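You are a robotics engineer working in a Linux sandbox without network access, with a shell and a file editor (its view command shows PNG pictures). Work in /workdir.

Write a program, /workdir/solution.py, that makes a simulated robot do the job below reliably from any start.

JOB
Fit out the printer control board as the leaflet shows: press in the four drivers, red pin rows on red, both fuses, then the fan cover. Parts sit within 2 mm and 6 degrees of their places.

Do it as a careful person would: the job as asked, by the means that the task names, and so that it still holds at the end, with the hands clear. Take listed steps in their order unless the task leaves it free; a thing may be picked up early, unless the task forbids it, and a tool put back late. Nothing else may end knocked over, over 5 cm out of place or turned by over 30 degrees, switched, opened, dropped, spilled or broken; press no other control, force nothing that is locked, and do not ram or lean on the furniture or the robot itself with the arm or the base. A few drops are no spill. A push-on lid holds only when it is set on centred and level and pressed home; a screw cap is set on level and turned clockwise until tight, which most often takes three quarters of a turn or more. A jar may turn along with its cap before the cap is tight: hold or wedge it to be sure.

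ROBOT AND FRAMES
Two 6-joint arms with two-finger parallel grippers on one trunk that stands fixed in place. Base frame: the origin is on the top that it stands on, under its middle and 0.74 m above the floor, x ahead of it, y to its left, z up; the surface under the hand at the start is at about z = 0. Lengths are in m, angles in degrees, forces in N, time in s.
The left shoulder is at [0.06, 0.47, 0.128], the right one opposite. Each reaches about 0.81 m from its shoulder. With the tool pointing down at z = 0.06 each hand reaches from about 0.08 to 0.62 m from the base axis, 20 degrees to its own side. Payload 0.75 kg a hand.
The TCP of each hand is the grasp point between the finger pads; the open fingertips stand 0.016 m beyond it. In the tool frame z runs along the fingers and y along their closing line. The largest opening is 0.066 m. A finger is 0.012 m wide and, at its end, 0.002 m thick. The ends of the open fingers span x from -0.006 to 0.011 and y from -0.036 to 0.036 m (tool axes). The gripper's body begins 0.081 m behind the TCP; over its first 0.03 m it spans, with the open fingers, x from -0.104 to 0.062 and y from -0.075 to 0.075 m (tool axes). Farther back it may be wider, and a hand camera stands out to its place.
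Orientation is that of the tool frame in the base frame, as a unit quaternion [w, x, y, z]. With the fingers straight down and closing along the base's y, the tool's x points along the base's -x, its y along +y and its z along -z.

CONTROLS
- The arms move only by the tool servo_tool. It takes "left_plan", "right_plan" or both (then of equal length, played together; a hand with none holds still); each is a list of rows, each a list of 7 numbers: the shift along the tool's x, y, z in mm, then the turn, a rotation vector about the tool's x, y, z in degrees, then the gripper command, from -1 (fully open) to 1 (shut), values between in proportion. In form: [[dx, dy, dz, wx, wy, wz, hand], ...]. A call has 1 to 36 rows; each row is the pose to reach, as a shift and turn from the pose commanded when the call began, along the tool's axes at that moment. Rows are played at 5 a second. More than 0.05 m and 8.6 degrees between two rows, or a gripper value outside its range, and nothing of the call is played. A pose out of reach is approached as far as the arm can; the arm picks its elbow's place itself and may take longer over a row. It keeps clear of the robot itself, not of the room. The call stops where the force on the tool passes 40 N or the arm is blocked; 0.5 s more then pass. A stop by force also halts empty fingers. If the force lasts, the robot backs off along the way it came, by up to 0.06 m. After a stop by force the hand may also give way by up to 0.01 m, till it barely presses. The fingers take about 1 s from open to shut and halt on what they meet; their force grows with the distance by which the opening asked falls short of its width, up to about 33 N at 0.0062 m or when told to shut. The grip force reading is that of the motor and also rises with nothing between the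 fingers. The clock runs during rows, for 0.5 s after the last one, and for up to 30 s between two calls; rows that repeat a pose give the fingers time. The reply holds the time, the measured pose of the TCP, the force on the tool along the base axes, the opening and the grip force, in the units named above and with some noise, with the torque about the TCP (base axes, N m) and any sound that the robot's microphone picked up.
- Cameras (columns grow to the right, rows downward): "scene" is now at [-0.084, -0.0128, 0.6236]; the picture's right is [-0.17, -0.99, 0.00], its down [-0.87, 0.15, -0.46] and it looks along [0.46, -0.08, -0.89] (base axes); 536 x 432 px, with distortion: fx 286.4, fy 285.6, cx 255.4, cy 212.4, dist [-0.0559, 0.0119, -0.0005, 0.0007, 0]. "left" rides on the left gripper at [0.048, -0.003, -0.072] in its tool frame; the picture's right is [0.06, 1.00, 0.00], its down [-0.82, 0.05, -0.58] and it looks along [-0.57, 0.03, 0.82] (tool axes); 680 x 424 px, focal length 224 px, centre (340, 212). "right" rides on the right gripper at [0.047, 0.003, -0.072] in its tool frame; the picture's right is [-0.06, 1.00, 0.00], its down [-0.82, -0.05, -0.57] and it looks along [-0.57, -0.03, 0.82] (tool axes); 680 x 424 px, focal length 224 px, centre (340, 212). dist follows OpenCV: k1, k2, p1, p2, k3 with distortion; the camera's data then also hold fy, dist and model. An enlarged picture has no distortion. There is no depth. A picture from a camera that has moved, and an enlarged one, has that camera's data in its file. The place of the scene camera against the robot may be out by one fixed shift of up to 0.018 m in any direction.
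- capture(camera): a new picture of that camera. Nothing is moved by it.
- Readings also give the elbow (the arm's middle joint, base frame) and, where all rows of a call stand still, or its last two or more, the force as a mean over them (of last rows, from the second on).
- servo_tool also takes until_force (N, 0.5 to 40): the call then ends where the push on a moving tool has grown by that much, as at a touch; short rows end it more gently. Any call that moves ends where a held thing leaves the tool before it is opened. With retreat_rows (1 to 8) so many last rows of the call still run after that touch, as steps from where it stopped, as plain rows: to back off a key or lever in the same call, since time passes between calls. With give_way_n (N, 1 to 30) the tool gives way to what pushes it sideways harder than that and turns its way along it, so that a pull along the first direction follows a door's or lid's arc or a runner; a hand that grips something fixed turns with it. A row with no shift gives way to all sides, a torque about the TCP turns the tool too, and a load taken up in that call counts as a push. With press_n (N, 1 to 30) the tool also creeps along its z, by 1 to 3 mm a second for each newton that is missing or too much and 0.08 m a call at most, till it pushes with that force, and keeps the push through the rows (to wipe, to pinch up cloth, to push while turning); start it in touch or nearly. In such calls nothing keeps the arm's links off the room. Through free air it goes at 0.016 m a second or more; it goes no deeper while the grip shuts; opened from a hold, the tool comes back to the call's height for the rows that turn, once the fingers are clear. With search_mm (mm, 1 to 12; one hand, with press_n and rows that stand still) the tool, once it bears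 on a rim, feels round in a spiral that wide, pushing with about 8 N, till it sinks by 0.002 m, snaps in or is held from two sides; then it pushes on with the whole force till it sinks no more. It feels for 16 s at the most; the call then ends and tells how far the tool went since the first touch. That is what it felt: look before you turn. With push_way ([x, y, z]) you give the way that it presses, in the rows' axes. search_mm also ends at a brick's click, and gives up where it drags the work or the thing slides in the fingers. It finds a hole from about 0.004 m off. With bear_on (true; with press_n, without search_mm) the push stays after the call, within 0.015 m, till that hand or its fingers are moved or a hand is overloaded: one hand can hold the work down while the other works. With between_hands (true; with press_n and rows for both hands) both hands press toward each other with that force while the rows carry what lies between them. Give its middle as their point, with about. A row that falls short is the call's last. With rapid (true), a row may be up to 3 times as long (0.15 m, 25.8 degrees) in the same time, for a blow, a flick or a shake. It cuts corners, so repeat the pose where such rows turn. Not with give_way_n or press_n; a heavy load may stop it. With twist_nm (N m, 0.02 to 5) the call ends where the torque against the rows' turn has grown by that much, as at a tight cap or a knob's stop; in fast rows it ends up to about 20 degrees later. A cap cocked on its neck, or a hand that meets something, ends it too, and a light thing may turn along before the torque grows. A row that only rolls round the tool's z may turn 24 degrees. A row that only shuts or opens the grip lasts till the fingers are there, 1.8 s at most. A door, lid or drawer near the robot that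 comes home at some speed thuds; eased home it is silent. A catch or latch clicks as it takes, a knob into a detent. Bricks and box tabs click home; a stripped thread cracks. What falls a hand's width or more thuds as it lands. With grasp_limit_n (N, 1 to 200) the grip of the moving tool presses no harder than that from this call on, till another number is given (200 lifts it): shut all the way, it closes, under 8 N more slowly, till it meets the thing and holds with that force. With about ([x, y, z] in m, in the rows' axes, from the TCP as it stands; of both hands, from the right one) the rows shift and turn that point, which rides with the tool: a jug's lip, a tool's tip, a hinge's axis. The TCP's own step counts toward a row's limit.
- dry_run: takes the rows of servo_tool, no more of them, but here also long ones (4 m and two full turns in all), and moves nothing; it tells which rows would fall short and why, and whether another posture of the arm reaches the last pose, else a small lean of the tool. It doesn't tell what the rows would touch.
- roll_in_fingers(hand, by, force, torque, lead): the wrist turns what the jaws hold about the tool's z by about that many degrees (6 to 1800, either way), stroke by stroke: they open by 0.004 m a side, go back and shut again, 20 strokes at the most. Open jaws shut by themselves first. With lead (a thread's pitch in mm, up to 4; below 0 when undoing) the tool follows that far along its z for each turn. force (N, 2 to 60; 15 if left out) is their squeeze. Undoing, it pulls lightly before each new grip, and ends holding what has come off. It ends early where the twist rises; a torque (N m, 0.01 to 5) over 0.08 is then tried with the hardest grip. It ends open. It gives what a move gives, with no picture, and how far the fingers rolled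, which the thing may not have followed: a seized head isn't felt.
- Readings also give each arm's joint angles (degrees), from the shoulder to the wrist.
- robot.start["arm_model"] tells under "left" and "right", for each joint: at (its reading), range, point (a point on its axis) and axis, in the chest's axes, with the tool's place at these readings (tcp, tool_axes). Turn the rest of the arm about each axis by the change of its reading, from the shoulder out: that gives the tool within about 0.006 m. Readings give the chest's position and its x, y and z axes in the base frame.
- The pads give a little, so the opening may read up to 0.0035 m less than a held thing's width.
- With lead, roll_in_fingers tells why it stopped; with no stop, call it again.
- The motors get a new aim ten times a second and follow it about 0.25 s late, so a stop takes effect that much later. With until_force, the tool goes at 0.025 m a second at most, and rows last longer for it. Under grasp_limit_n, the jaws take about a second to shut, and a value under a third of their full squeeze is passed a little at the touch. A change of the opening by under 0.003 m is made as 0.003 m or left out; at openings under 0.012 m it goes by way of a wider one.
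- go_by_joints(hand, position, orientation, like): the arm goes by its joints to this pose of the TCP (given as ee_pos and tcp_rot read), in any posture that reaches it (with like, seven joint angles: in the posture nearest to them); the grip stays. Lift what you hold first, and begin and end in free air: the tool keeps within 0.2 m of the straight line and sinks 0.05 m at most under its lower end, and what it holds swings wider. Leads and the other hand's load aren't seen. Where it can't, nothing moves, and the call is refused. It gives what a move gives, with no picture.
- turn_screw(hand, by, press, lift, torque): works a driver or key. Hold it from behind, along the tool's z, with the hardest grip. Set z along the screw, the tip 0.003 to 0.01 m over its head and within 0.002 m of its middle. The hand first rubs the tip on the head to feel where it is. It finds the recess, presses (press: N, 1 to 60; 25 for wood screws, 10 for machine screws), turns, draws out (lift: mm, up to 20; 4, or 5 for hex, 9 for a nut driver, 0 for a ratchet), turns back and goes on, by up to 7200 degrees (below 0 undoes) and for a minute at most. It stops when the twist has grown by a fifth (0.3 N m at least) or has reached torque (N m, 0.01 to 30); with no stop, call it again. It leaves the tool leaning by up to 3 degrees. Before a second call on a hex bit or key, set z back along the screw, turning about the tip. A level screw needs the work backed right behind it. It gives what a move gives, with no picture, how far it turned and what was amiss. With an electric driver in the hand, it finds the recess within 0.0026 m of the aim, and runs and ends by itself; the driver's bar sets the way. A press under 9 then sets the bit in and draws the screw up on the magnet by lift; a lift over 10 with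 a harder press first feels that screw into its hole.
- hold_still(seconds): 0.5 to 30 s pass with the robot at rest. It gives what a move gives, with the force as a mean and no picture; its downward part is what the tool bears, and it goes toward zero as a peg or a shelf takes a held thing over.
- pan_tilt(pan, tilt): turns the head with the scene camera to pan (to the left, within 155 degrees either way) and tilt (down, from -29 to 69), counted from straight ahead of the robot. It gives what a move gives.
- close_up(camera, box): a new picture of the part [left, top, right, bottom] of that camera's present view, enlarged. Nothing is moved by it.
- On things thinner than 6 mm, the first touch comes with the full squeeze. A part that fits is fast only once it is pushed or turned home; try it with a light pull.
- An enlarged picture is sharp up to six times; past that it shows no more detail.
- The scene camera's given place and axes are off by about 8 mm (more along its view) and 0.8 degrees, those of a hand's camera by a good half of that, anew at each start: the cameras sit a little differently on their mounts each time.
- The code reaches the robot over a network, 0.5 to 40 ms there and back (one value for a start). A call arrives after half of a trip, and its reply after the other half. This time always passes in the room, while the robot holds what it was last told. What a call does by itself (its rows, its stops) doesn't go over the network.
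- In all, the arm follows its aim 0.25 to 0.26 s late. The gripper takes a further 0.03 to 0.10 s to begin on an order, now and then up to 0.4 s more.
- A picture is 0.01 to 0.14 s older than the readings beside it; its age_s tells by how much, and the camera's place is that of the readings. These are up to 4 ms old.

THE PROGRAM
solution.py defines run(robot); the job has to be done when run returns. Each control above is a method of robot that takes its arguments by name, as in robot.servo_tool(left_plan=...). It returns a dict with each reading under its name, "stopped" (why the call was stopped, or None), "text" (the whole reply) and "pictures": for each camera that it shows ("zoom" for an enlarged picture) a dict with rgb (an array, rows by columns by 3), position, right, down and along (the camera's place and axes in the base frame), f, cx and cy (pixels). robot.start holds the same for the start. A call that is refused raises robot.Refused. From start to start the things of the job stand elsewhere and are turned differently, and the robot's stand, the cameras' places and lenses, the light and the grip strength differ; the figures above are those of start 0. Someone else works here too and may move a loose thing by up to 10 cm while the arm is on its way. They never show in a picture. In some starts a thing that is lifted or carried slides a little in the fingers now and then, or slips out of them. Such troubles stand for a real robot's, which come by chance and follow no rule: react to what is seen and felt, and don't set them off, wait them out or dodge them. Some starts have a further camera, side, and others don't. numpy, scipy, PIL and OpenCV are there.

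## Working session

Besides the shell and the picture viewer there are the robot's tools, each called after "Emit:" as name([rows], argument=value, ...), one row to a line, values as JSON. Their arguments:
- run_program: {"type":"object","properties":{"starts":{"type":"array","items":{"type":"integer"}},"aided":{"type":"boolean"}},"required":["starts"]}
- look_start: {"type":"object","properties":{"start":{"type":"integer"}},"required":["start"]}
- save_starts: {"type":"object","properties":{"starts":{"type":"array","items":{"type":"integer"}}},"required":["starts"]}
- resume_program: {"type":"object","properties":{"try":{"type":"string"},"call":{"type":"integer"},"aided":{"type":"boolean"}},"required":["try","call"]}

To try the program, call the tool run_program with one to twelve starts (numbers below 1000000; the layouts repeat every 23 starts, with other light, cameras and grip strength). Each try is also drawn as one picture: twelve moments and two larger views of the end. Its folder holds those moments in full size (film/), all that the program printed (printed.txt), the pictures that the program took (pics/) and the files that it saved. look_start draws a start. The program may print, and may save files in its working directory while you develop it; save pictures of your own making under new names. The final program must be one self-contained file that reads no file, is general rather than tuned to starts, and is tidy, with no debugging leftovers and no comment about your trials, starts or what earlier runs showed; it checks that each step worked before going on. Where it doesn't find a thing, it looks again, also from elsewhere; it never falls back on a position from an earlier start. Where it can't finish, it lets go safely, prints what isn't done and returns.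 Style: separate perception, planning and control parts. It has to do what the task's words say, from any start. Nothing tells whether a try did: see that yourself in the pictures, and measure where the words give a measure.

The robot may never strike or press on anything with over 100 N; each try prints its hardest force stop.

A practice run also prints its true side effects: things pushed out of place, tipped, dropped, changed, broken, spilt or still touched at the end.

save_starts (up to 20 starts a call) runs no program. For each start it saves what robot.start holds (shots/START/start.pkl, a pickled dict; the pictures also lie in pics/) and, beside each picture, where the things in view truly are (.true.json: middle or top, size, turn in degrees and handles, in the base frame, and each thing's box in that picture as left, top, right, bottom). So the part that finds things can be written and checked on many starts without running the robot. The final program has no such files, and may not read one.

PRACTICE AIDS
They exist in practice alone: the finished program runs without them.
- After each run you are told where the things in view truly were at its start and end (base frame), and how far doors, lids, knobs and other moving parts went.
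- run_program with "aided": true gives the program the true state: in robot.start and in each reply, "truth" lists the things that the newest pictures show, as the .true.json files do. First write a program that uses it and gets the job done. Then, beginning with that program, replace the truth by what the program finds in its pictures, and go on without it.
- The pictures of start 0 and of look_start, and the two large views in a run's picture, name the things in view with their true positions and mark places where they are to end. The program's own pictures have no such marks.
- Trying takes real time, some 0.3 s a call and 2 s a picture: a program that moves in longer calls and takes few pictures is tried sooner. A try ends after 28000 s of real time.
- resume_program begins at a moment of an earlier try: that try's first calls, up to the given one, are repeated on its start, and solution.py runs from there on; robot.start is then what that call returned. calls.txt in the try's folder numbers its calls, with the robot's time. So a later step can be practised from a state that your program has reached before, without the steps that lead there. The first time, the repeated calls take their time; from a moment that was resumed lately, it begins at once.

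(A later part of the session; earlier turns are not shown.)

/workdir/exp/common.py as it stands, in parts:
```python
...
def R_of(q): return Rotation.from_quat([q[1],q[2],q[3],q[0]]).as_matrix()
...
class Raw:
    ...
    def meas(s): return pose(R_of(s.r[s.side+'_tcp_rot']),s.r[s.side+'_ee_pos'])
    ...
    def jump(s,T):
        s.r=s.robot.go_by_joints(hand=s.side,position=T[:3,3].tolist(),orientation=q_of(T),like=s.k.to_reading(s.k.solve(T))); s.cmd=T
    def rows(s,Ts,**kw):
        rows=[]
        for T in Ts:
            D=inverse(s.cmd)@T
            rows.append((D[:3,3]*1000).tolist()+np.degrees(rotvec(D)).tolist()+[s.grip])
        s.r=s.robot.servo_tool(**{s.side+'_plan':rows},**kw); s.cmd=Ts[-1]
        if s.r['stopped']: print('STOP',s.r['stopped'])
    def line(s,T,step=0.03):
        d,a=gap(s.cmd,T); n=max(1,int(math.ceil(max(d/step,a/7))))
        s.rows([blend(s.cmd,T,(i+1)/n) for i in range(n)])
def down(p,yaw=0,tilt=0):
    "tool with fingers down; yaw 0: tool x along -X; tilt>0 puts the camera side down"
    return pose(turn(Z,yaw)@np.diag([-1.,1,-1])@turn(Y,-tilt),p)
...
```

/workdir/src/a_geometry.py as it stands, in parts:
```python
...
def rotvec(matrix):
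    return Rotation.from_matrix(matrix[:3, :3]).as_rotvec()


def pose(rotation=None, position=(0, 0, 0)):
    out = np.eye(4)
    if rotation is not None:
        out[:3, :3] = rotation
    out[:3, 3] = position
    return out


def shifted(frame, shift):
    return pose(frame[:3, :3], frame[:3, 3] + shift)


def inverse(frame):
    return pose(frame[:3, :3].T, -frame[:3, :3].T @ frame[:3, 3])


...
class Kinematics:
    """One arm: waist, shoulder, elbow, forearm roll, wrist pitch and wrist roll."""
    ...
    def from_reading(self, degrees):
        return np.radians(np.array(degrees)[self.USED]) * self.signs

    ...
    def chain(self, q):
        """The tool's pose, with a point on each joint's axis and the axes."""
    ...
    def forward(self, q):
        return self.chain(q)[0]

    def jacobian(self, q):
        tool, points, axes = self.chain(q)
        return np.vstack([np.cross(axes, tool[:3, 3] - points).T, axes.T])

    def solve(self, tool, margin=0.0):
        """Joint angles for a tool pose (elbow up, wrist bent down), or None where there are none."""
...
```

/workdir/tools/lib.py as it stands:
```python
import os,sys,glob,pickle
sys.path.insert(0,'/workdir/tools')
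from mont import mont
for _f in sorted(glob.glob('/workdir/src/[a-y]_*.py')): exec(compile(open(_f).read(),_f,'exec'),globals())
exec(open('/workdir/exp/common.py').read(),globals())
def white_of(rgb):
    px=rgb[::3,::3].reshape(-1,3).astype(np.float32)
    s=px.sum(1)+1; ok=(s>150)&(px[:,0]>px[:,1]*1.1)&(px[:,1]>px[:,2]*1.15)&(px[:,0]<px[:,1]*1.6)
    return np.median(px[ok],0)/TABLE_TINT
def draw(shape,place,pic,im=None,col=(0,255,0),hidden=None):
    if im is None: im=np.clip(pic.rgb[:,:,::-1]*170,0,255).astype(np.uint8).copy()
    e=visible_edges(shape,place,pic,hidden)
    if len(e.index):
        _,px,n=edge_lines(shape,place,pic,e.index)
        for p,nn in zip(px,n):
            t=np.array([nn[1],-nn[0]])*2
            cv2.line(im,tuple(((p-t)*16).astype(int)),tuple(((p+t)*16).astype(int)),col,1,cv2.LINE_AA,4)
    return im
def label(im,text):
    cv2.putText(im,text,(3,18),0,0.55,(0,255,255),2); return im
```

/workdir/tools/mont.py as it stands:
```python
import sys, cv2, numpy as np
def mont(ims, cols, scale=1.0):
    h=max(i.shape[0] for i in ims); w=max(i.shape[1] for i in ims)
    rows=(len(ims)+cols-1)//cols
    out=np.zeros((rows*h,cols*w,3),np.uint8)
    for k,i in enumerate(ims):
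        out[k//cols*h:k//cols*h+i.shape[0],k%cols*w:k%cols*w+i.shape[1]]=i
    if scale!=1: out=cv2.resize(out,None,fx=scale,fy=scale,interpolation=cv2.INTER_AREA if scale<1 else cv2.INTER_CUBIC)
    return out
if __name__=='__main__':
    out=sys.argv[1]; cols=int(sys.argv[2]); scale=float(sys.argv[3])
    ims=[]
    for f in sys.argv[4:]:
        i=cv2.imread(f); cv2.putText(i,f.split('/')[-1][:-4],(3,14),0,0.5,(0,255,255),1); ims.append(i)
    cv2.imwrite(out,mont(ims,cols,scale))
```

View /workdir/v/a.png

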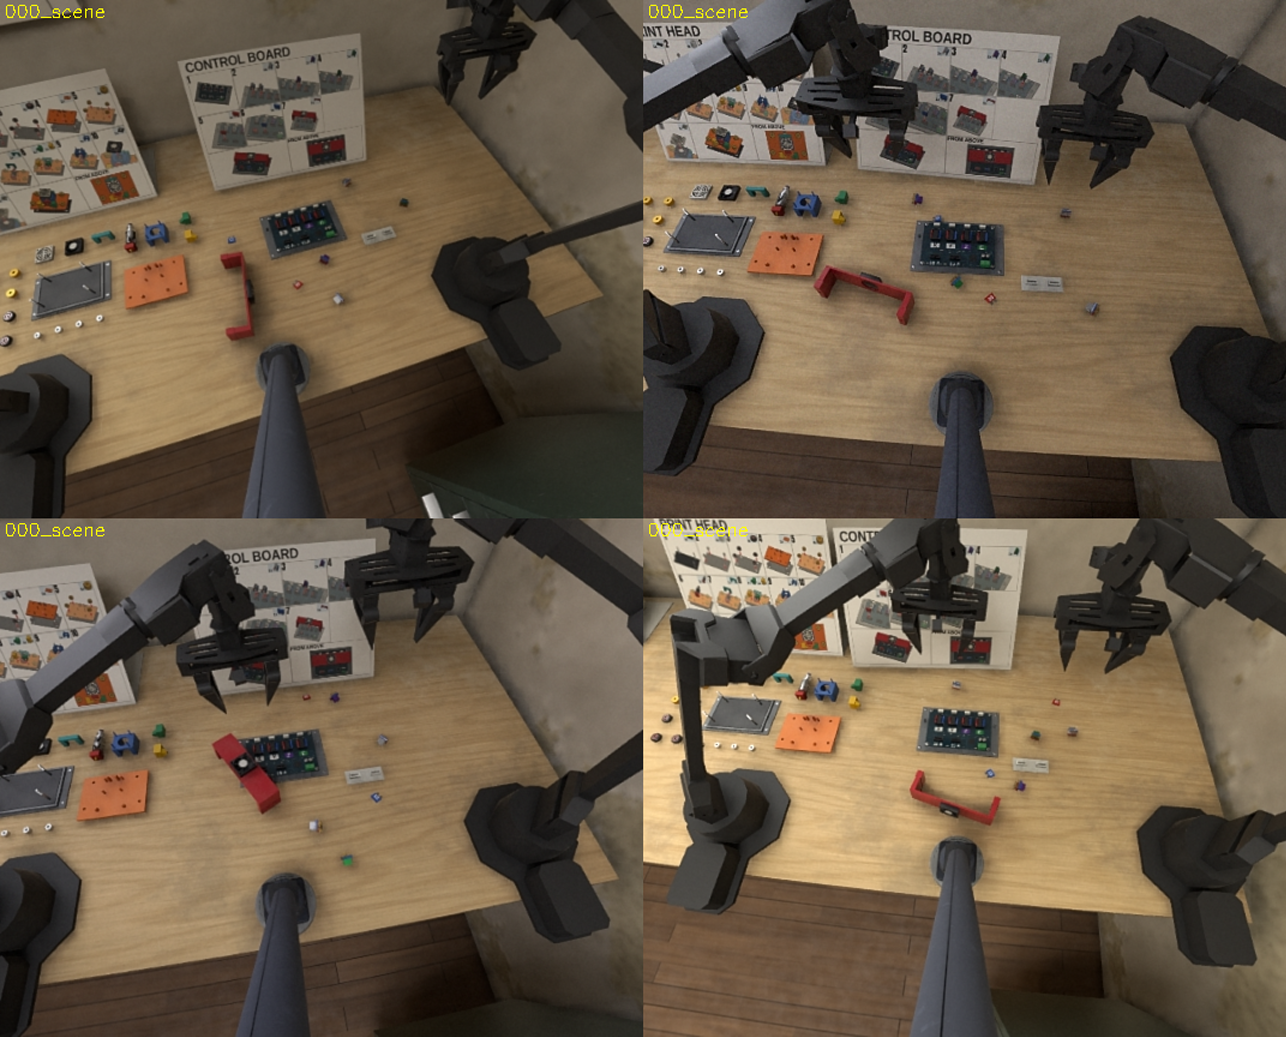

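```bash
cd /workdir; cat > /tmp/t.py <<'E'
import json,glob
for s in range(23):
    seen={}
    for f in glob.glob(f'/workdir/shots/{s}/pics/*.true.json'):
        for t in json.load(open(f))['things']:
            seen.setdefault(t['name'],t)
    print(s,' | '.join(f"{n[:14]} {int(t['centre'][0]*1000)},{int(t['centre'][1]*1000)} y{int(t['yaw'])}" for n,t in sorted(seen.items()) if any(k in n for k in ('holder','leaflet','yellow air','carriage front'))))
E
python3 /tmp/t.py; python3 tools/mont.py v/a.png 6 0.45 $(for s in $(seq 0 22); do ls shots/$s/pics/*scene.png; done)
```

```text
0 carriage front 270,325 y-90 | control board  598,-6 y-86 | fuse holder 235,-198 y-90 | yellow air duc 364,231 y-90
1 carriage front 270,325 y-90 | control board  610,-36 y-94 | fuse holder 235,-198 y-90 | yellow air duc 364,231 y-90
2 carriage front 270,325 y-90 | control board  614,29 y-91 | fuse holder 235,-198 y-90 | yellow air duc 364,231 y-90
3 carriage front 270,325 y-90 | control board  574,-142 y-82 | fuse holder 235,-198 y-90 | yellow air duc 364,231 y-90
4 carriage front 270,375 y-90 | control board  598,57 y-94 | fuse holder 235,-148 y-90 | yellow air duc 364,281 y-90
5 carriage front 270,325 y-90 | control board  610,4 y-91 | fuse holder 235,-198 y-90 | yellow air duc 364,231 y-90
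6 carriage front 270,325 y-90 | control board  582,-43 y-93 | fuse holder 235,-198 y-90 | yellow air duc 364,231 y-90
7 carriage front 270,375 y-90 | control board  575,80 y-90 | fuse holder 216,-168 y-103 | yellow air duc 364,281 y-90
8 print head lea 619,465 y-90
9 print head lea 619,415 y-90
10 carriage front 270,325 y-90 | control board  598,-40 y-88 | fuse holder 235,-198 y-90 | yellow air duc 364,231 y-90
11 carriage front 270,375 y-90 | control board  597,115 y-86 | fuse holder 235,-148 y-90 | yellow air duc 364,281 y-90
12 carriage front 270,325 y-90 | control board  612,-84 y-90 | fuse holder 235,-198 y-90 | yellow air duc 364,231 y-90
13 carriage front 270,325 y-90 | control board  623,-24 y-91 | fuse holder 235,-198 y-90 | yellow air duc 364,231 y-90
14 carriage front 270,375 y-90 | control board  608,-34 y-88 | fuse holder 235,-148 y-90 | yellow air duc 364,281 y-90
15 carriage front 270,375 y-90 | control board  578,-83 y-87 | fuse holder 235,-148 y-90 | yellow air duc 364,281 y-90
16 carriage front 270,375 y-90 | control board  622,22 y-88 | fuse holder 235,-148 y-90 | yellow air duc 364,281 y-90
17 carriage front 270,325 y-90 | control board  602,-90 y-83 | fuse holder 235,-198 y-90 | yellow air duc 364,231 y-90
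18 carriage front 270,325 y-90 | control board  615,-30 y-89 | fuse holder 235,-198 y-90 | yellow air duc 364,231 y-90
19 carriage front 270,325 y-90 | control board  619,-30 y-90 | fuse holder 235,-198 y-90 | yellow air duc 364,231 y-90
20 print head lea 619,515 y-90
21 carriage front 270,325 y-90 | control board  572,74 y-93 | fuse holder 235,-198 y-90 | yellow air duc 364,231 y-90
22 carriage front 270,325 y-90 | control board  571,-35 y-81 | fuse holder 235,-198 y-90 | yellow air duc 364,231 y-90
```

View /workdir/v/a.png

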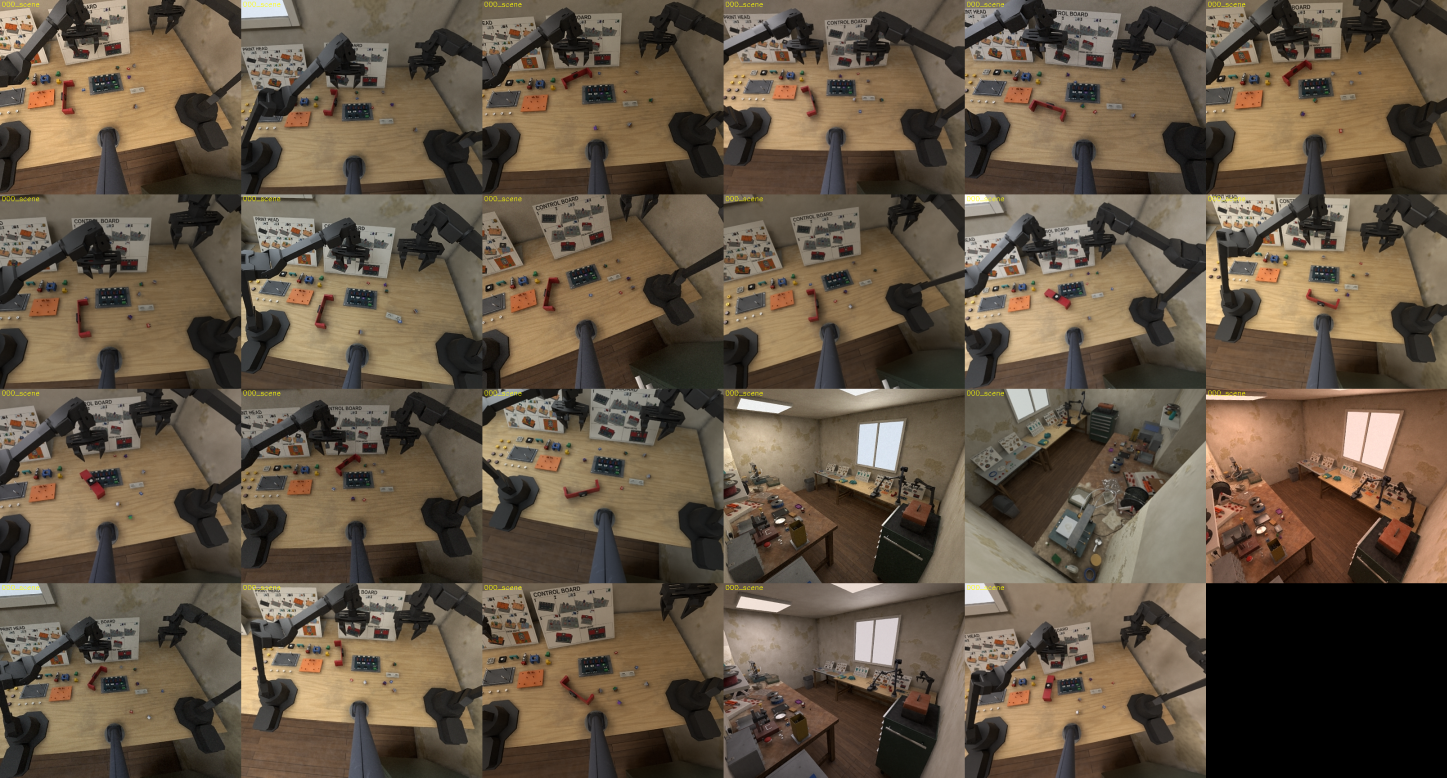

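```bash
cd /workdir; cat > exp/joints3.py <<'E'
def run(robot):
    rng=np.random.default_rng(1); log=[]
    A={s:Raw(robot,s) for s in('left','right')}
    for side,sg in (('left',1),('right',-1)):
        a=A[side]; a.jump(down([0.25,sg*0.36,0.25]))
    for side,sg in (('left',1),('right',-1)):
        a=A[side]; n=0
        while n<9:
            T=down([rng.uniform(0.12,0.36),sg*rng.uniform(-0.05,0.3),0.16],rng.uniform(-180,180),rng.choice([0,0,40,-35]))
            q=a.k.solve(T,0.2)
            if q is None or q[4]<0.4 or np.hypot(*(T[:2,3]-0.2*T[:2,2]))<0.17 or (T[0,3]-0.2*T[0,2])>0.42: continue
            try: a.jump(T)
            except robot.Refused as e: print('refused',e); continue
            n+=1
            log.append((side,q,a.r))
            for step in (1,1,-1,-1,-1,1):
                q=q+step*np.radians([1.5,2.2,-1.5,2,2,2])
                a.line(a.k.forward(q)); log.append((side,q,a.r))
            if n<=2:
                for i in range(12):
                    q=q+np.radians([.04,.04,-.04,.08,.08,.08])
                    a.line(a.k.forward(q)); log.append((side,q,a.r))
        a.jump(down([0.25,sg*0.36,0.25]))
    print(a.r['text'])
    pickle.dump(log,open('log.pkl','wb'))
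E
cat src/a_geometry.py exp/common.py exp/joints3.py > solution.py
```

```text
(no output)
```

Emit:
run_program(starts=[0,5])

```text
start 0: the program ran to its end; ended at 164 s after 178 calls; force stops 0; side effects: none; picture: runs/011_start0/film.png
truly, at the start (base frame, m): white motor driver middle [0.406, -0.221, 0.008], turned -156.0 degrees; white motor driver middle [0.138, -0.162, 0.008], turned -119.0 degrees; purple motor driver middle [0.329, -0.172, 0.008], turned 161.0 degrees; green motor driver middle [0.407, -0.117, 0.008], turned -51.0 degrees; red blade fuse middle [0.395, -0.186, 0.002], turned -135.0 degrees; blue blade fuse middle [0.292, 0.098, 0.002], turned -90.0 degrees; fan cover middle [0.246, 0.178, 0.024], turned 178.0 degrees; control board leaflet middle [0.598, -0.006, 0.133], turned -86.0 degrees; yellow air duct middle [0.364, 0.231, 0.011], turned -90.0 degrees; green air duct middle [0.42, 0.241, 0.011], turned -90.0 degrees; fuse holder middle [0.235, -0.198, 0.006], turned -90.0 degrees; fan shroud middle [0.39, 0.31, 0.023], turned -90.0 degrees; carriage front plate middle [0.27, 0.325, 0.014], turned -90.0 degrees; hot end middle [0.403, 0.375, 0.011], turned -90.0 degrees
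truly, at the end (base frame, m): white motor driver middle [0.406, -0.221, 0.008], turned -156.0 degrees; white motor driver middle [0.138, -0.162, 0.008], turned -119.0 degrees; purple motor driver middle [0.329, -0.172, 0.008], turned 161.0 degrees; green motor driver middle [0.407, -0.117, 0.008], turned -51.0 degrees; red blade fuse middle [0.395, -0.186, 0.002], turned -135.0 degrees; blue blade fuse middle [0.292, 0.098, 0.002], turned -90.0 degrees; fan cover middle [0.246, 0.178, 0.024], turned 178.0 degrees; carriage front plate middle [0.27, 0.325, 0.014], turned -90.0 degrees; wheel spacer middle [0.217, 0.449, 0.005], turned 90.0 degrees; fan shroud middle [0.39, 0.31, 0.023], turned -90.0 degrees; wheel spacer middle [0.217, 0.493, 0.005], turned 90.0 degrees; hot end middle [0.403, 0.375, 0.011], turned -90.0 degrees; yellow air duct middle [0.364, 0.231, 0.011], turned -90.0 degrees; fuse holder middle [0.235, -0.198, 0.006], turned -90.0 degrees; carriage back plate middle [0.31, 0.515, 0.027], turned -90.0 degrees; hot end clamp middle [0.425, 0.44, 0.013], turned -90.0 degrees
t: 164.4
left_ee_pos: [0.25, 0.3597, 0.2466]
left_tcp_rot: [-0.007, 0.001, 1.0, 0.004]
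left_wrist_force: [0.8, -0.7, 0.0]
left_torque: [0.0, 0.01, -0.01]
left_opening: 0.066
left_finger_force: 0.1
left_joint angles: [30.2, -25.7, 0.0, 111.5, 0.0, 95.2, 30.0]
left_elbow: [-0.006, 0.5082, 0.424]
right_ee_pos: [0.2528, -0.3576, 0.2467]
right_tcp_rot: [-0.006, -0.005, 1.0, -0.004]
right_wrist_force: [4.8, 2.8, 3.7]
right_torque: [0.05, -0.18, 0.0]
right_opening: 0.066
right_finger_force: 0.0
right_joint angles: [30.4, -25.0, 0.0, 110.9, -0.1, 94.9, 29.7]
right_elbow: [-0.0029, -0.5069, 0.4249]
chest position: [-0.0002, 0.0001, 0.1281]
chest axes: [[1.0, -0.0001, 0.0], [0.0001, 1.0, 0.0], [0.0, 0.0, 1.0]]
head pan, tilt: [-9.6, 62.4]

start 5: the program ran to its end; ended at 167 s after 178 calls; force stops 0; side effects: none; picture: runs/011_start5/film.png
truly, at the start (base frame, m): white motor driver middle [0.324, -0.235, 0.008], turned 152.0 degrees; white motor driver middle [0.396, -0.139, 0.008], turned 142.0 degrees; purple motor driver middle [0.162, 0.047, 0.008], turned -117.0 degrees; green motor driver middle [0.229, -0.022, 0.008], turned 49.0 degrees; red blade fuse middle [0.061, -0.13, 0.002], turned 177.0 degrees; blue blade fuse middle [0.389, -0.299, 0.002], turned 4.0 degrees; fan cover middle [0.411, 0.067, 0.024], turned 130.0 degrees; yellow air duct middle [0.364, 0.231, 0.011], turned -90.0 degrees; fuse holder middle [0.235, -0.198, 0.006], turned -90.0 degrees; green air duct middle [0.42, 0.241, 0.011], turned -90.0 degrees; control board leaflet middle [0.61, 0.004, 0.133], turned -91.0 degrees; fan shroud middle [0.39, 0.31, 0.023], turned -90.0 degrees; carriage front plate middle [0.27, 0.325, 0.014], turned -90.0 degrees; hot end middle [0.403, 0.375, 0.011], turned -90.0 degrees
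truly, at the end (base frame, m): white motor driver middle [0.324, -0.235, 0.008], turned 152.0 degrees; white motor driver middle [0.396, -0.139, 0.008], turned 142.0 degrees; purple motor driver middle [0.162, 0.047, 0.008], turned -117.0 degrees; green motor driver middle [0.229, -0.022, 0.008], turned 49.0 degrees; red blade fuse middle [0.061, -0.13, 0.002], turned 177.0 degrees; blue blade fuse middle [0.389, -0.299, 0.002], turned 4.0 degrees; fan cover middle [0.411, 0.067, 0.024], turned 130.0 degrees; carriage front plate middle [0.27, 0.325, 0.014], turned -90.0 degrees; wheel spacer middle [0.217, 0.449, 0.005], turned 90.0 degrees; fan shroud middle [0.39, 0.31, 0.023], turned -90.0 degrees; wheel spacer middle [0.217, 0.493, 0.005], turned 90.0 degrees; hot end middle [0.403, 0.375, 0.011], turned -90.0 degrees; fuse holder middle [0.235, -0.198, 0.006], turned -90.0 degrees; yellow air duct middle [0.364, 0.231, 0.011], turned -90.0 degrees; carriage back plate middle [0.31, 0.515, 0.027], turned -90.0 degrees; hot end clamp middle [0.425, 0.44, 0.013], turned -90.0 degrees
t: 167.5
left_ee_pos: [0.2504, 0.3604, 0.2469]
left_tcp_rot: [-0.006, 0.001, 1.0, 0.004]
left_wrist_force: [-0.9, 0.1, -0.2]
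left_torque: [0.0, 0.0, -0.01]
left_opening: 0.0659
left_finger_force: 0.1
left_joint angles: [30.0, -25.7, 0.0, 111.4, 0.0, 95.2, 29.8]
left_elbow: [-0.0061, 0.5081, 0.4239]
right_ee_pos: [0.253, -0.3568, 0.2457]
right_tcp_rot: [-0.006, -0.006, 1.0, -0.003]
right_wrist_force: [5.5, 2.6, 2.7]
right_torque: [0.06, -0.21, 0.03]
right_opening: 0.0659
right_finger_force: 0.1
right_joint angles: [30.4, -25.0, 0.0, 111.1, 0.0, 94.7, 29.6]
right_elbow: [-0.003, -0.5069, 0.4251]
chest position: [-0.0, -0.0001, 0.1281]
chest axes: [[1.0, 0.0, 0.0], [0.0, 1.0, 0.0], [0.0, 0.0, 1.0]]
head pan, tilt: [-6.1, 61.1]
```

```bash
cd /workdir; cat > dev/fric.py <<'E'
exec(open('/workdir/tools/lib.py').read())
st=pickle.load(open('shots/0/start.pkl','rb'))
def torque(k,q):
    T,P,A=k.chain(q)
    ms=[(0.8,P[1]+(P[2]-P[1])*0.74,1),(0.74,P[2]+(P[3]-P[2])*0.62,2),(0.115,P[3]+T[:3,2]*0.047,4),(0.70,P[3]+T[:3,2]*0.115-T[:3,0]*0.012,5)]
    return np.array([sum(np.cross(c-P[j],[0,0,-9.81*m])@A[j] for m,c,l in ms if l>=j) for j in range(6)])
import matplotlib
E
sed -i '$d' dev/fric.py; cat >> dev/fric.py <<'E'
for run in ('runs/011_start0','runs/011_start5'):
  log=pickle.load(open(run+'/log.pkl','rb'))
  for side in ('left','right'):
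    k=Kinematics(st['arm_model'][side],np.array([0,0,0.128]))
    D=[(q,k.solve(pose(R_of(r[side+'_tcp_rot']),r[side+'_ee_pos'])),np.r_[r[side+'_wrist_force'],r[side+'_torque']],k.from_reading(r[side+'_joint angles'])) for s,q,r in log if s==side]
    aim=np.array([d[0] for d in D]); q=np.array([d[1] for d in D]); qr=np.array([d[3] for d in D])
    tau=np.array([k.jacobian(d[1]).T@d[2] for d in D]); g=np.array([torque(k,d[1]) for d in D])
    lag=np.degrees(q-aim); dq=np.degrees(np.diff(q,axis=0,prepend=q[:1])); da=np.degrees(np.diff(aim,axis=0,prepend=aim[:1]))
    print(run,side,'ik-reading',np.degrees(q-qr).mean(0),np.degrees(q-qr).std(0))
    for j in range(6):
        A=np.column_stack([np.radians(lag[:,j]),g[:,j],np.ones(len(q))]); c=np.linalg.lstsq(A,tau[:,j],rcond=None)[0]
        out=f' j{j} K {c[0]:.1f} g {c[1]:.3f} c {c[2]:.2f} res {np.std(A@c-tau[:,j]):.3f} | g rng {g[:,j].min():.1f} {g[:,j].max():.1f}'
        for s in (1,-1):
            m=(dq[:,j]*s>0.5)&(np.abs(da[:,j])<3)
            A=np.column_stack([np.ones(m.sum()),g[m,j],np.abs(g[m,j])*(j>2)]); c=np.linalg.lstsq(A,lag[m,j],rcond=1e-6)[0]
            out+=f' | dir{s} {c} res {np.std(A@c-lag[m,j]):.3f}'
        print(out)
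    if side=='right':
        for i in list(range(0,19)): print(da[i],dq[i],lag[i])
E
python3 dev/fric.py
```

```text
runs/011_start0 left ik-reading [ 0.    0.   -0.02 -0.02  0.02 -0.04] [0.04 0.04 0.06 0.08 0.08 0.09]
 j0 K 32.3 g 0.000 c 0.07 res 0.460 | g rng 0.0 0.0 | dir1 [-0.19  0.    0.  ] res 0.145 | dir-1 [0.25 0.   0.  ] res 0.154
 j1 K -0.2 g 0.059 c -0.07 res 0.267 | g rng 1.8 6.8 | dir1 [-0.5   0.07  0.  ] res 0.153 | dir-1 [0.85 0.25 0.  ] res 0.129
 j2 K 233.8 g 0.797 c -4.34 res 0.794 | g rng 3.1 3.9 | dir1 [ 0.03 -0.03  0.  ] res 0.195 | dir-1 [ 1.62 -0.23  0.  ] res 0.123
 j3 K 11.0 g 0.185 c -0.05 res 0.219 | g rng -0.4 0.6 | dir1 [-0.2   0.29 -0.07] res 0.153 | dir-1 [0.11 0.36 0.46] res 0.218
 j4 K -124.6 g 1.011 c 0.02 res 0.628 | g rng -0.5 0.4 | dir1 [-0.34  0.55  0.25] res 0.149 | dir-1 [ 0.43 -0.03 -0.18] res 0.203
 j5 K 2.1 g 1.622 c -0.00 res 0.030 | g rng -0.0 0.0 | dir1 [ -0.13 -15.14 -10.68] res 0.258 | dir-1 [ 0.15 10.44 25.8 ] res 0.281
runs/011_start0 right ik-reading [-0.01 -0.02  0.04  0.02 -0.02  0.04] [0.04 0.06 0.09 0.05 0.08 0.06]
 j0 K 44.7 g 0.000 c -0.10 res 0.354 | g rng 0.0 0.0 | dir1 [-0.13  0.    0.  ] res 0.110 | dir-1 [0.19 0.   0.  ] res 0.146
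 j1 K -42.1 g 0.130 c 0.14 res 0.668 | g rng 4.1 9.4 | dir1 [-0.73  0.14  0.  ] res 0.225 | dir-1 [0.76 0.23 0.  ] res 0.187
 j2 K 227.1 g 0.274 c -1.81 res 1.554 | g rng 3.2 3.8 | dir1 [ 0.35 -0.18  0.  ] res 0.360 | dir-1 [ 7.22 -1.83  0.  ] res 0.380
 j3 K 17.8 g 0.286 c -0.00 res 0.129 | g rng -0.1 0.3 | dir1 [-0.26  0.6   0.29] res 0.099 | dir-1 [ 0.19  0.72 -0.38] res 0.122
 j4 K -222.6 g 0.627 c 0.40 res 1.304 | g rng -0.4 0.1 | dir1 [-0.14  0.39 -0.49] res 0.233 | dir-1 [0.36 0.66 1.03] res 0.194
 j5 K 3.1 g -1.107 c 0.00 res 0.024 | g rng -0.0 0.0 | dir1 [ -0.14  11.56 -11.27] res 0.148 | dir-1 [  0.17  13.77 -20.11] res 0.152
[0. 0. 0. 0. 0. 0.] [0. 0. 0. 0. 0. 0.] [-0.23  0.18  0.74  0.46 -0.22  0.26]
[ 1.5  2.2 -1.5  2.   2.   2. ] [ 1.48  1.93 -1.19  1.59  1.77  1.57] [-0.25 -0.09  1.05  0.05 -0.45 -0.17]
[ 1.5  2.2 -1.5  2.   2.   2. ] [ 1.54  2.32 -1.61  1.84  2.11  1.76] [-0.21  0.02  0.94 -0.11 -0.34 -0.41]
[-1.5 -2.2  1.5 -2.  -2.  -2. ] [-1.14  0.01  0.23 -1.8  -1.13 -1.77] [ 0.14  2.23 -0.33  0.09  0.52 -0.18]
[-1.5 -2.2  1.5 -2.  -2.  -2. ] [-1.51 -2.1   1.46 -1.6  -2.13 -1.67] [ 0.14  2.34 -0.38  0.49  0.39  0.15]
[-1.5 -2.2  1.5 -2.  -2.  -2. ] [-1.34 -2.1   1.26 -2.19 -1.79 -1.95] [ 0.3   2.44 -0.61  0.3   0.61  0.2 ]
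[ 1.5  2.2 -1.5  2.   2.   2. ] [ 1.06  0.03 -0.23  1.67  1.14  1.37] [-0.14  0.26  0.65 -0.03 -0.26 -0.43]
[ 0.04  0.04 -0.04  0.08  0.08  0.08] [ 0.03  0.01 -0.03  0.01  0.04  0.02] [-0.14  0.23  0.66 -0.1  -0.3  -0.49]
[ 0.04  0.04 -0.04  0.08  0.08  0.08] [ 0.06  0.25 -0.28  0.04  0.39  0.47] [-0.12  0.44  0.42 -0.14  0.01 -0.09]
[ 0.04  0.04 -0.04  0.08  0.08  0.08] [ 0.07 -0.04  0.03  0.01 -0.07  0.08] [-0.1   0.37  0.49 -0.21 -0.14 -0.09]
[ 0.04  0.04 -0.04  0.08  0.08  0.08] [ 0.06  0.03 -0.04  0.06  0.07  0.21] [-0.08  0.35  0.49 -0.23 -0.15  0.04]
[ 0.04  0.04 -0.04  0.08  0.08  0.08] [ 0.06  0.04 -0.05  0.03  0.03  0.05] [-0.06  0.36  0.48 -0.28 -0.2   0.01]
[ 0.04  0.04 -0.04  0.08  0.08  0.08] [ 0.02 -0.04  0.01  0.23 -0.03 -0.06] [-0.08  0.28  0.53 -0.14 -0.31 -0.13]
[ 0.04  0.04 -0.04  0.08  0.08  0.08] [ 0.03  0.06 -0.05  0.03  0.11  0.01] [-0.09  0.3   0.51 -0.19 -0.28 -0.2 ]
[ 0.04  0.04 -0.04  0.08  0.08  0.08] [ 0.01  0.16 -0.16  0.32  0.47  0.16] [-0.12  0.42  0.39  0.06  0.11 -0.12]
[ 0.04  0.04 -0.04  0.08  0.08  0.08] [ 0.03 -0.07  0.07 -0.   -0.11  0.05] [-0.13  0.32  0.51 -0.03 -0.07 -0.15]
[ 0.04  0.04 -0.04  0.08  0.08  0.08] [ 0.01  0.02 -0.03  0.    0.01  0.  ] [-0.17  0.3   0.52 -0.1  -0.14 -0.23]
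[ 0.04  0.04 -0.04  0.08  0.08  0.08] [ 0.01  0.02 -0.03  0.    0.01  0.  ] [-0.2   0.27  0.54 -0.18 -0.21 -0.31]
[ 0.04  0.04 -0.04  0.08  0.08  0.08] [ 0.04  0.04 -0.07  0.05  0.05  0.12] [-0.2   0.27  0.51 -0.21 -0.24 -0.27]
runs/011_start5 left ik-reading [-0.    0.   -0.01 -0.01  0.02 -0.05] [0.04 0.06 0.05 0.09 0.07 0.09]
 j0 K 19.1 g 0.000 c 0.08 res 0.478 | g rng 0.0 0.0 | dir1 [-0.18  0.    0.  ] res 0.118 | dir-1 [0.22 0.   0.  ] res 0.150
 j1 K -0.7 g 0.062 c -0.06 res 0.296 | g rng 1.7 6.8 | dir1 [-0.37  0.05  0.  ] res 0.130 | dir-1 [0.92 0.22 0.  ] res 0.135
 j2 K 256.9 g 0.417 c -2.93 res 0.790 | g rng 3.1 3.9 | dir1 [-0.3   0.06  0.  ] res 0.172 | dir-1 [0.66 0.04 0.  ] res 0.149
 j3 K 11.8 g 0.196 c -0.05 res 0.237 | g rng -0.4 0.6 | dir1 [-0.21  0.39  0.  ] res 0.211 | dir-1 [0.18 0.58 0.08] res 0.244
 j4 K -158.8 g 1.252 c 0.09 res 0.726 | g rng -0.5 0.4 | dir1 [-0.31  0.21  0.34] res 0.201 | dir-1 [0.25 0.14 0.37] res 0.147
 j5 K 2.7 g 0.562 c 0.00 res 0.032 | g rng -0.0 0.0 | dir1 [ -0.07   1.68 -17.53] res 0.234 | dir-1 [ 0.11 -1.92 26.26] res 0.307
runs/011_start5 right ik-reading [-0.01 -0.02  0.05  0.02 -0.03  0.04] [0.04 0.07 0.11 0.06 0.1  0.06]
 j0 K 47.4 g 0.000 c -0.07 res 0.377 | g rng 0.0 0.0 | dir1 [-0.19  0.    0.  ] res 0.121 | dir-1 [0.16 0.   0.  ] res 0.121
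 j1 K -25.5 g 0.032 c 0.42 res 0.725 | g rng 4.1 9.4 | dir1 [-0.64  0.1   0.  ] res 0.307 | dir-1 [0.86 0.21 0.  ] res 0.215
 j2 K 191.2 g -2.845 c 8.79 res 1.694 | g rng 3.2 3.8 | dir1 [-3.67  1.01  0.  ] res 0.305 | dir-1 [-1.84  0.74  0.  ] res 0.509
 j3 K 24.5 g -0.084 c -0.01 res 0.151 | g rng -0.1 0.3 | dir1 [-0.26  0.34  0.24] res 0.098 | dir-1 [0.14 0.47 0.3 ] res 0.115
 j4 K -160.8 g 0.126 c -0.05 res 1.405 | g rng -0.4 0.1 | dir1 [-0.21 -2.68 -3.18] res 0.324 | dir-1 [ 0.45 -3.08 -3.7 ] res 0.228
 j5 K 3.2 g 1.230 c 0.00 res 0.023 | g rng -0.0 0.0 | dir1 [ -0.17 -15.33   4.63] res 0.182 | dir-1 [  0.17   3.47 -19.38] res 0.182
[0. 0. 0. 0. 0. 0.] [0. 0. 0. 0. 0. 0.] [-0.21 -0.04  0.87  0.43 -0.35  0.29]
[ 1.5  2.2 -1.5  2.   2.   2. ] [ 1.5   2.25 -1.6   1.47  1.84  1.48] [-0.21  0.01  0.77 -0.1  -0.5  -0.23]
[ 1.5  2.2 -1.5  2.   2.   2. ] [ 1.44  2.48 -1.77  1.93  2.28  2.15] [-0.27  0.29  0.5  -0.16 -0.22 -0.08]
[-1.5 -2.2  1.5 -2.  -2.  -2. ] [-1.33 -0.02  0.86 -1.58 -1.67 -2.17] [-0.09  2.47 -0.14  0.26  0.11 -0.24]
[-1.5 -2.2  1.5 -2.  -2.  -2. ] [-1.48 -2.14  1.37 -1.8  -1.86 -1.71] [-0.07  2.53 -0.27  0.46  0.25  0.04]
[-1.5 -2.2  1.5 -2.  -2.  -2. ] [-1.37 -2.35  1.56 -2.03 -1.8  -2.22] [ 0.07  2.37 -0.21  0.42  0.45 -0.18]
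[ 1.5  2.2 -1.5  2.   2.   2. ] [ 1.15 -0.05 -0.44  1.52  1.21  1.8 ] [-0.28  0.12  0.86 -0.06 -0.33 -0.37]
[ 0.04  0.04 -0.04  0.08  0.08  0.08] [ 0.24  0.03 -0.05  0.01  0.02  0.32] [-0.09  0.11  0.85 -0.13 -0.39 -0.13]
[ 0.04  0.04 -0.04  0.08  0.08  0.08] [ 0.08 -0.07  0.04  0.13 -0.07  0.09] [-0.05  0.    0.93 -0.08 -0.54 -0.13]
[ 0.04  0.04 -0.04  0.08  0.08  0.08] [ 0.04  0.36 -0.55  0.3   0.52  0.06] [-0.05  0.32  0.42  0.14 -0.11 -0.15]
[ 0.04  0.04 -0.04  0.08  0.08  0.08] [ 0.01  0.02 -0.03  0.    0.01  0.  ] [-0.09  0.3   0.44  0.06 -0.18 -0.23]
[ 0.04  0.04 -0.04  0.08  0.08  0.08] [-0.01  0.1  -0.15  0.04  0.18  0.11] [-0.13  0.36  0.33  0.02 -0.07 -0.2 ]
[ 0.04  0.04 -0.04  0.08  0.08  0.08] [-0.04 -0.09  0.09  0.12 -0.13  0.09] [-0.21  0.23  0.46  0.06 -0.29 -0.19]
[ 0.04  0.04 -0.04  0.08  0.08  0.08] [0.05 0.01 0.01 0.02 0.   0.05] [-0.21  0.2   0.5  -0.   -0.36 -0.22]
[ 0.04  0.04 -0.04  0.08  0.08  0.08] [0.01 0.01 0.02 0.04 0.01 0.18] [-0.24  0.18  0.56 -0.04 -0.43 -0.12]
[ 0.04  0.04 -0.04  0.08  0.08  0.08] [ 0.01 -0.02  0.05 -0.02 -0.06 -0.14] [-0.26  0.12  0.65 -0.15 -0.57 -0.34]
[ 0.04  0.04 -0.04  0.08  0.08  0.08] [ 0.06  0.08 -0.04  0.24  0.26  0.36] [-0.24  0.16  0.66  0.02 -0.39 -0.06]
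[ 0.04  0.04 -0.04  0.08  0.08  0.08] [-0.05  0.08 -0.13  0.1   0.12 -0.08] [-0.33  0.19  0.57  0.04 -0.35 -0.22]
[ 0.04  0.04 -0.04  0.08  0.08  0.08] [ 0.02 -0.03  0.04  0.04  0.    0.11] [-0.35  0.13  0.64  0.   -0.43 -0.19]
```

```bash
cd /workdir; cat > /tmp/t.py <<'E'
exec(open('/workdir/tools/lib.py').read())
st=pickle.load(open('shots/0/start.pkl','rb'))
print(st['arm_model']['right'])
def fine(k,r,side):
    q=qr=k.from_reading(r[side+'_joint angles'])
    T,P,A=k.chain(q); J=k.jacobian(q)
    Je=np.zeros((3,6)); Je[:,:2]=np.cross(A[:2],P[2]-P[:2]).T
    M=np.vstack([np.eye(6)/np.radians(0.03),J[:3]/4e-5,J[3:]/np.radians(0.035),Je/4e-5])
    b=np.r_[np.zeros(6),(r[side+'_ee_pos']-T[:3,3])/4e-5,rotvec(R_of(r[side+'_tcp_rot'])@T[:3,:3].T)/np.radians(0.035),(r[side+'_elbow']-P[2])/4e-5]
    d=np.linalg.lstsq(M,b,rcond=None)[0]
    return q+d,M@d-b
for run in ('runs/011_start0',):
  log=pickle.load(open(run+'/log.pkl','rb'))
  for side in ('left','right'):
    k=Kinematics(st['arm_model'][side],np.array([0,0,0.128]))
    print(k.shoulder,k.upper,k.fore,k.tool,np.degrees(k.crank),np.degrees(k.limits).T)
    D=[(q,*fine(k,r,side),r) for s,q,r in log if s==side]
    res=np.array([d[2] for d in D]); print('res mean',res.mean(0),'\n std',res.std(0))
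    print(np.array([d[3]['chest position'] for d in D]).std(0)*1000,np.array([d[3]['chest position'] for d in D]).mean(0)*1000)
    aim=np.array([d[0] for d in D]); q=np.array([d[1] for d in D])
    lag=np.degrees(q-aim); dq=np.degrees(np.diff(q,axis=0,prepend=q[:1]))
    for i in list(range(7,19)): print(dq[i],lag[i],np.array(D[i][3][side+'_wrist_force']))
E
python3 /tmp/t.py
```

```text
{'at': [23.9, 4.9, 0.0, 82.1, -0.11, 93.68, 23.85], 'range': [[-175.0, 175.0], [-104.0, 70.0], [0.0, 0.0], [2.0, 178.0], [-175.0, 175.0], [-105.0, 126.0], [-175.0, 175.0]], 'point': [[0.06, -0.47, -0.048], [0.06, -0.47, 0.0], [0.06, -0.47, 0.0], [0.1377, -0.4356, 0.2939], [0.3203, -0.3547, 0.3044], [0.4116, -0.3142, 0.3096], [0.4105, -0.3149, 0.2049]], 'axis': [[0.0, 0.0, 1.0], [-0.4051, 0.9143, 0.0], [0.0, 0.0, 0.0], [-0.4051, 0.9143, 0.0], [0.913, 0.4045, 0.0525], [-0.405, 0.9143, -0.0019], [-0.01, -0.0065, -0.9999]], 'slides': [False, False, False, False, False, False, False], 'tcp': [0.4096, -0.3155, 0.1099], 'tool_axes': [[-1.0, 0.0002, 0.0092], [0.0001, 1.0, -0.0065], [-0.0092, -0.0065, -0.9999]]}
[0.06 0.47 0.13] 0.3058405630389795 0.3000210992580355 0.19971594828656022 11.222393504810546 [[-175. -104.    2. -175. -105. -175.]
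 [ 175.   70.  178.  175.  126.  175.]]
res mean [ 0.29  0.09 -0.27 -0.53  0.17 -0.54  0.15 -0.04 -0.15 -0.08 -0.19 -0.28  0.84  0.67 -2.23] 
 std [1.21 1.84 1.71 1.28 1.99 0.75 0.93 1.31 1.31 1.96 1.55 1.12 5.84 3.53 6.77]
[0. 0. 0.] [ -0.2   0.1 128.1]
[ 0.22  0.02 -0.02  0.12  0.05  0.21] [-0.06 -0.23  0.84 -0.31 -0.37 -0.18] [-2.1  5.1 -1. ]
[ 0.05 -0.   -0.02  0.    0.    0.02] [-0.05 -0.27  0.86 -0.38 -0.44 -0.23] [-2.4  4.9 -1.8]
[ 0.24  0.11 -0.09  0.01  0.03  0.22] [ 0.16 -0.2   0.81 -0.46 -0.5  -0.1 ] [-1.9  4.2 -0.7]
[ 0.01 -0.   -0.03  0.15  0.03 -0.04] [ 0.13 -0.25  0.82 -0.39 -0.55 -0.21] [-2.2  4.1 -0.9]
[ 0.02 -0.   -0.02  0.07  0.    0.01] [ 0.1  -0.29  0.84 -0.4  -0.63 -0.29] [-1.1  4.3 -2. ]
[-0.06  0.16 -0.    0.28  0.34 -0.  ] [ 0.01 -0.16  0.88 -0.2  -0.37 -0.37] [-2.1  6.2 -0.9]
[-0.02  0.18 -0.13  0.04  0.16 -0.02] [-0.05 -0.02  0.79 -0.24 -0.29 -0.47] [-0.8  5.8 -1.1]
[ 0.    0.   -0.03  0.01  0.02  0.01] [-0.09 -0.06  0.8  -0.31 -0.35 -0.54] [-1.8  4.  -2. ]
[-0.02  0.   -0.01  0.09  0.02  0.61] [-0.15 -0.09  0.83 -0.3  -0.41 -0.01] [-2.2  4.  -1. ]
[ 0.01  0.01 -0.03  0.07 -0.06 -0.01] [-0.18 -0.13  0.84 -0.31 -0.56 -0.1 ] [-1.7  4.2 -0.6]
[ 0.02  0.   -0.01 -0.   -0.    0.01] [-0.2  -0.16  0.86 -0.4  -0.64 -0.17] [-1.3  5.3 -1.1]
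[ 0.03  0.01 -0.01  0.27  0.24  0.  ] [-0.2  -0.19  0.89 -0.2  -0.48 -0.25] [-1.3  4.7 -1.5]
[ 0.06 -0.47  0.13] 0.3059376733911664 0.3000094331850251 0.19971424586143072 11.22600528828398 [[-175. -104.    2. -175. -105. -175.]
 [ 175.   70.  178.  175.  126.  175.]]
res mean [-0.29  0.17 -0.01  0.61  0.46  0.45  0.49  0.22 -0.17 -0.66  0.56  0.45 -0.86 -0.06  0.03] 
 std [1.45 1.66 1.94 2.23 1.8  0.9  1.19 1.19 0.99 2.01 1.53 1.14 4.68 5.43 6.77]
[0. 0. 0.] [ -0.2   0.1 128.1]
[ 0.02 -0.   -0.03  0.05  0.02  0.01] [-0.17  0.18  0.7  -0.05 -0.37 -0.49] [-4.2 -7.6 -2.7]
[ 0.1   0.25 -0.25 -0.03  0.38  0.5 ] [-0.11  0.39  0.49 -0.17 -0.06 -0.07] [-4.1 -9.3 -3.3]
[ 0.09  0.11 -0.11 -0.04  0.12  0.09] [-0.06  0.46  0.42 -0.29 -0.02 -0.06] [-1.8 -4.6 -1.3]
[ 0.03 -0.   -0.02  0.1   0.03  0.14] [-0.06  0.41  0.44 -0.26 -0.07  0.  ] [-2.3 -4.4  0.4]
[ 0.03  0.01 -0.03  0.07 -0.01  0.01] [-0.07  0.38  0.45 -0.28 -0.16 -0.06] [-2.3 -3.7  0. ]
[ 0.02 -0.   -0.03  0.22  0.02  0.03] [-0.09  0.34  0.45 -0.14 -0.22 -0.11] [-1.3 -3.3 -0.3]
[0.03 0.   0.01 0.03 0.02 0.  ] [-0.11  0.31  0.51 -0.19 -0.28 -0.19] [-4.  -6.6 -1.2]
[ 0.06  0.24 -0.21  0.24  0.56  0.08] [-0.08  0.5   0.34 -0.02  0.2  -0.19] [-4.2 -8.9 -1.8]
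[ 0.01  0.   -0.01  0.01 -0.01  0.07] [-0.11  0.46  0.37 -0.09  0.12 -0.19] [-3.4 -5.5 -0.1]
[ 0.    0.   -0.01  0.01 -0.01  0.  ] [-0.14  0.43  0.4  -0.16  0.03 -0.27] [-2.5 -6.1 -1. ]
[ 0.    0.01 -0.02  0.01  0.   -0.  ] [-0.18  0.39  0.42 -0.23 -0.05 -0.35] [-3.4 -6.7 -0.9]
[ 0.02  0.   -0.04  0.1  -0.01  0.16] [-0.2   0.35  0.42 -0.22 -0.14 -0.27] [-2.3 -4.4 -0.8]
```

```bash
cd /workdir; cat > exp/noise.py <<'E'
def run(robot):
    A={s:Raw(robot,s) for s in('left','right')}
    A['left'].jump(down([0.25,0.36,0.25]))
    a=A['right']; T=down([0.33,-0.03,0.12]); a.jump(shifted(T,Z*0.04)); a.line(T)
    def show(tag):
        m=a.meas(); print(tag,round(a.r['t'],1),(m[:3,3]-a.cmd[:3,3])*1000,np.degrees(rotvec(m@inverse(a.cmd))),np.degrees(a.q()-a.k.solve(a.cmd)),np.array(a.r['right_wrist_force']),np.array(a.r['right_torque']))
    for i in range(6): a.r=robot.hold_still(seconds=0.5); show('hold')
    for i in range(10): a.rows([T]); show('zero')
    for i in range(6): a.r=robot.hold_still(seconds=0.5); show('hold')
    for i in range(6): a.rows([T]*5); show('zero5')
    for i in range(14): T=shifted(T,-Z*0.001); a.rows([T]); show('down1')
    for i in range(8): T=shifted(T,-Z*0.001); a.rows([T]*5); show('down1x5')
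    for i in range(14): T=shifted(T,X*0.0003); a.rows([T]); show('x.3')
    for i in range(6): a.r=robot.hold_still(seconds=3); show('hold3')
E
cat src/a_geometry.py exp/common.py exp/noise.py > solution.py
```

```text
(no output)
```

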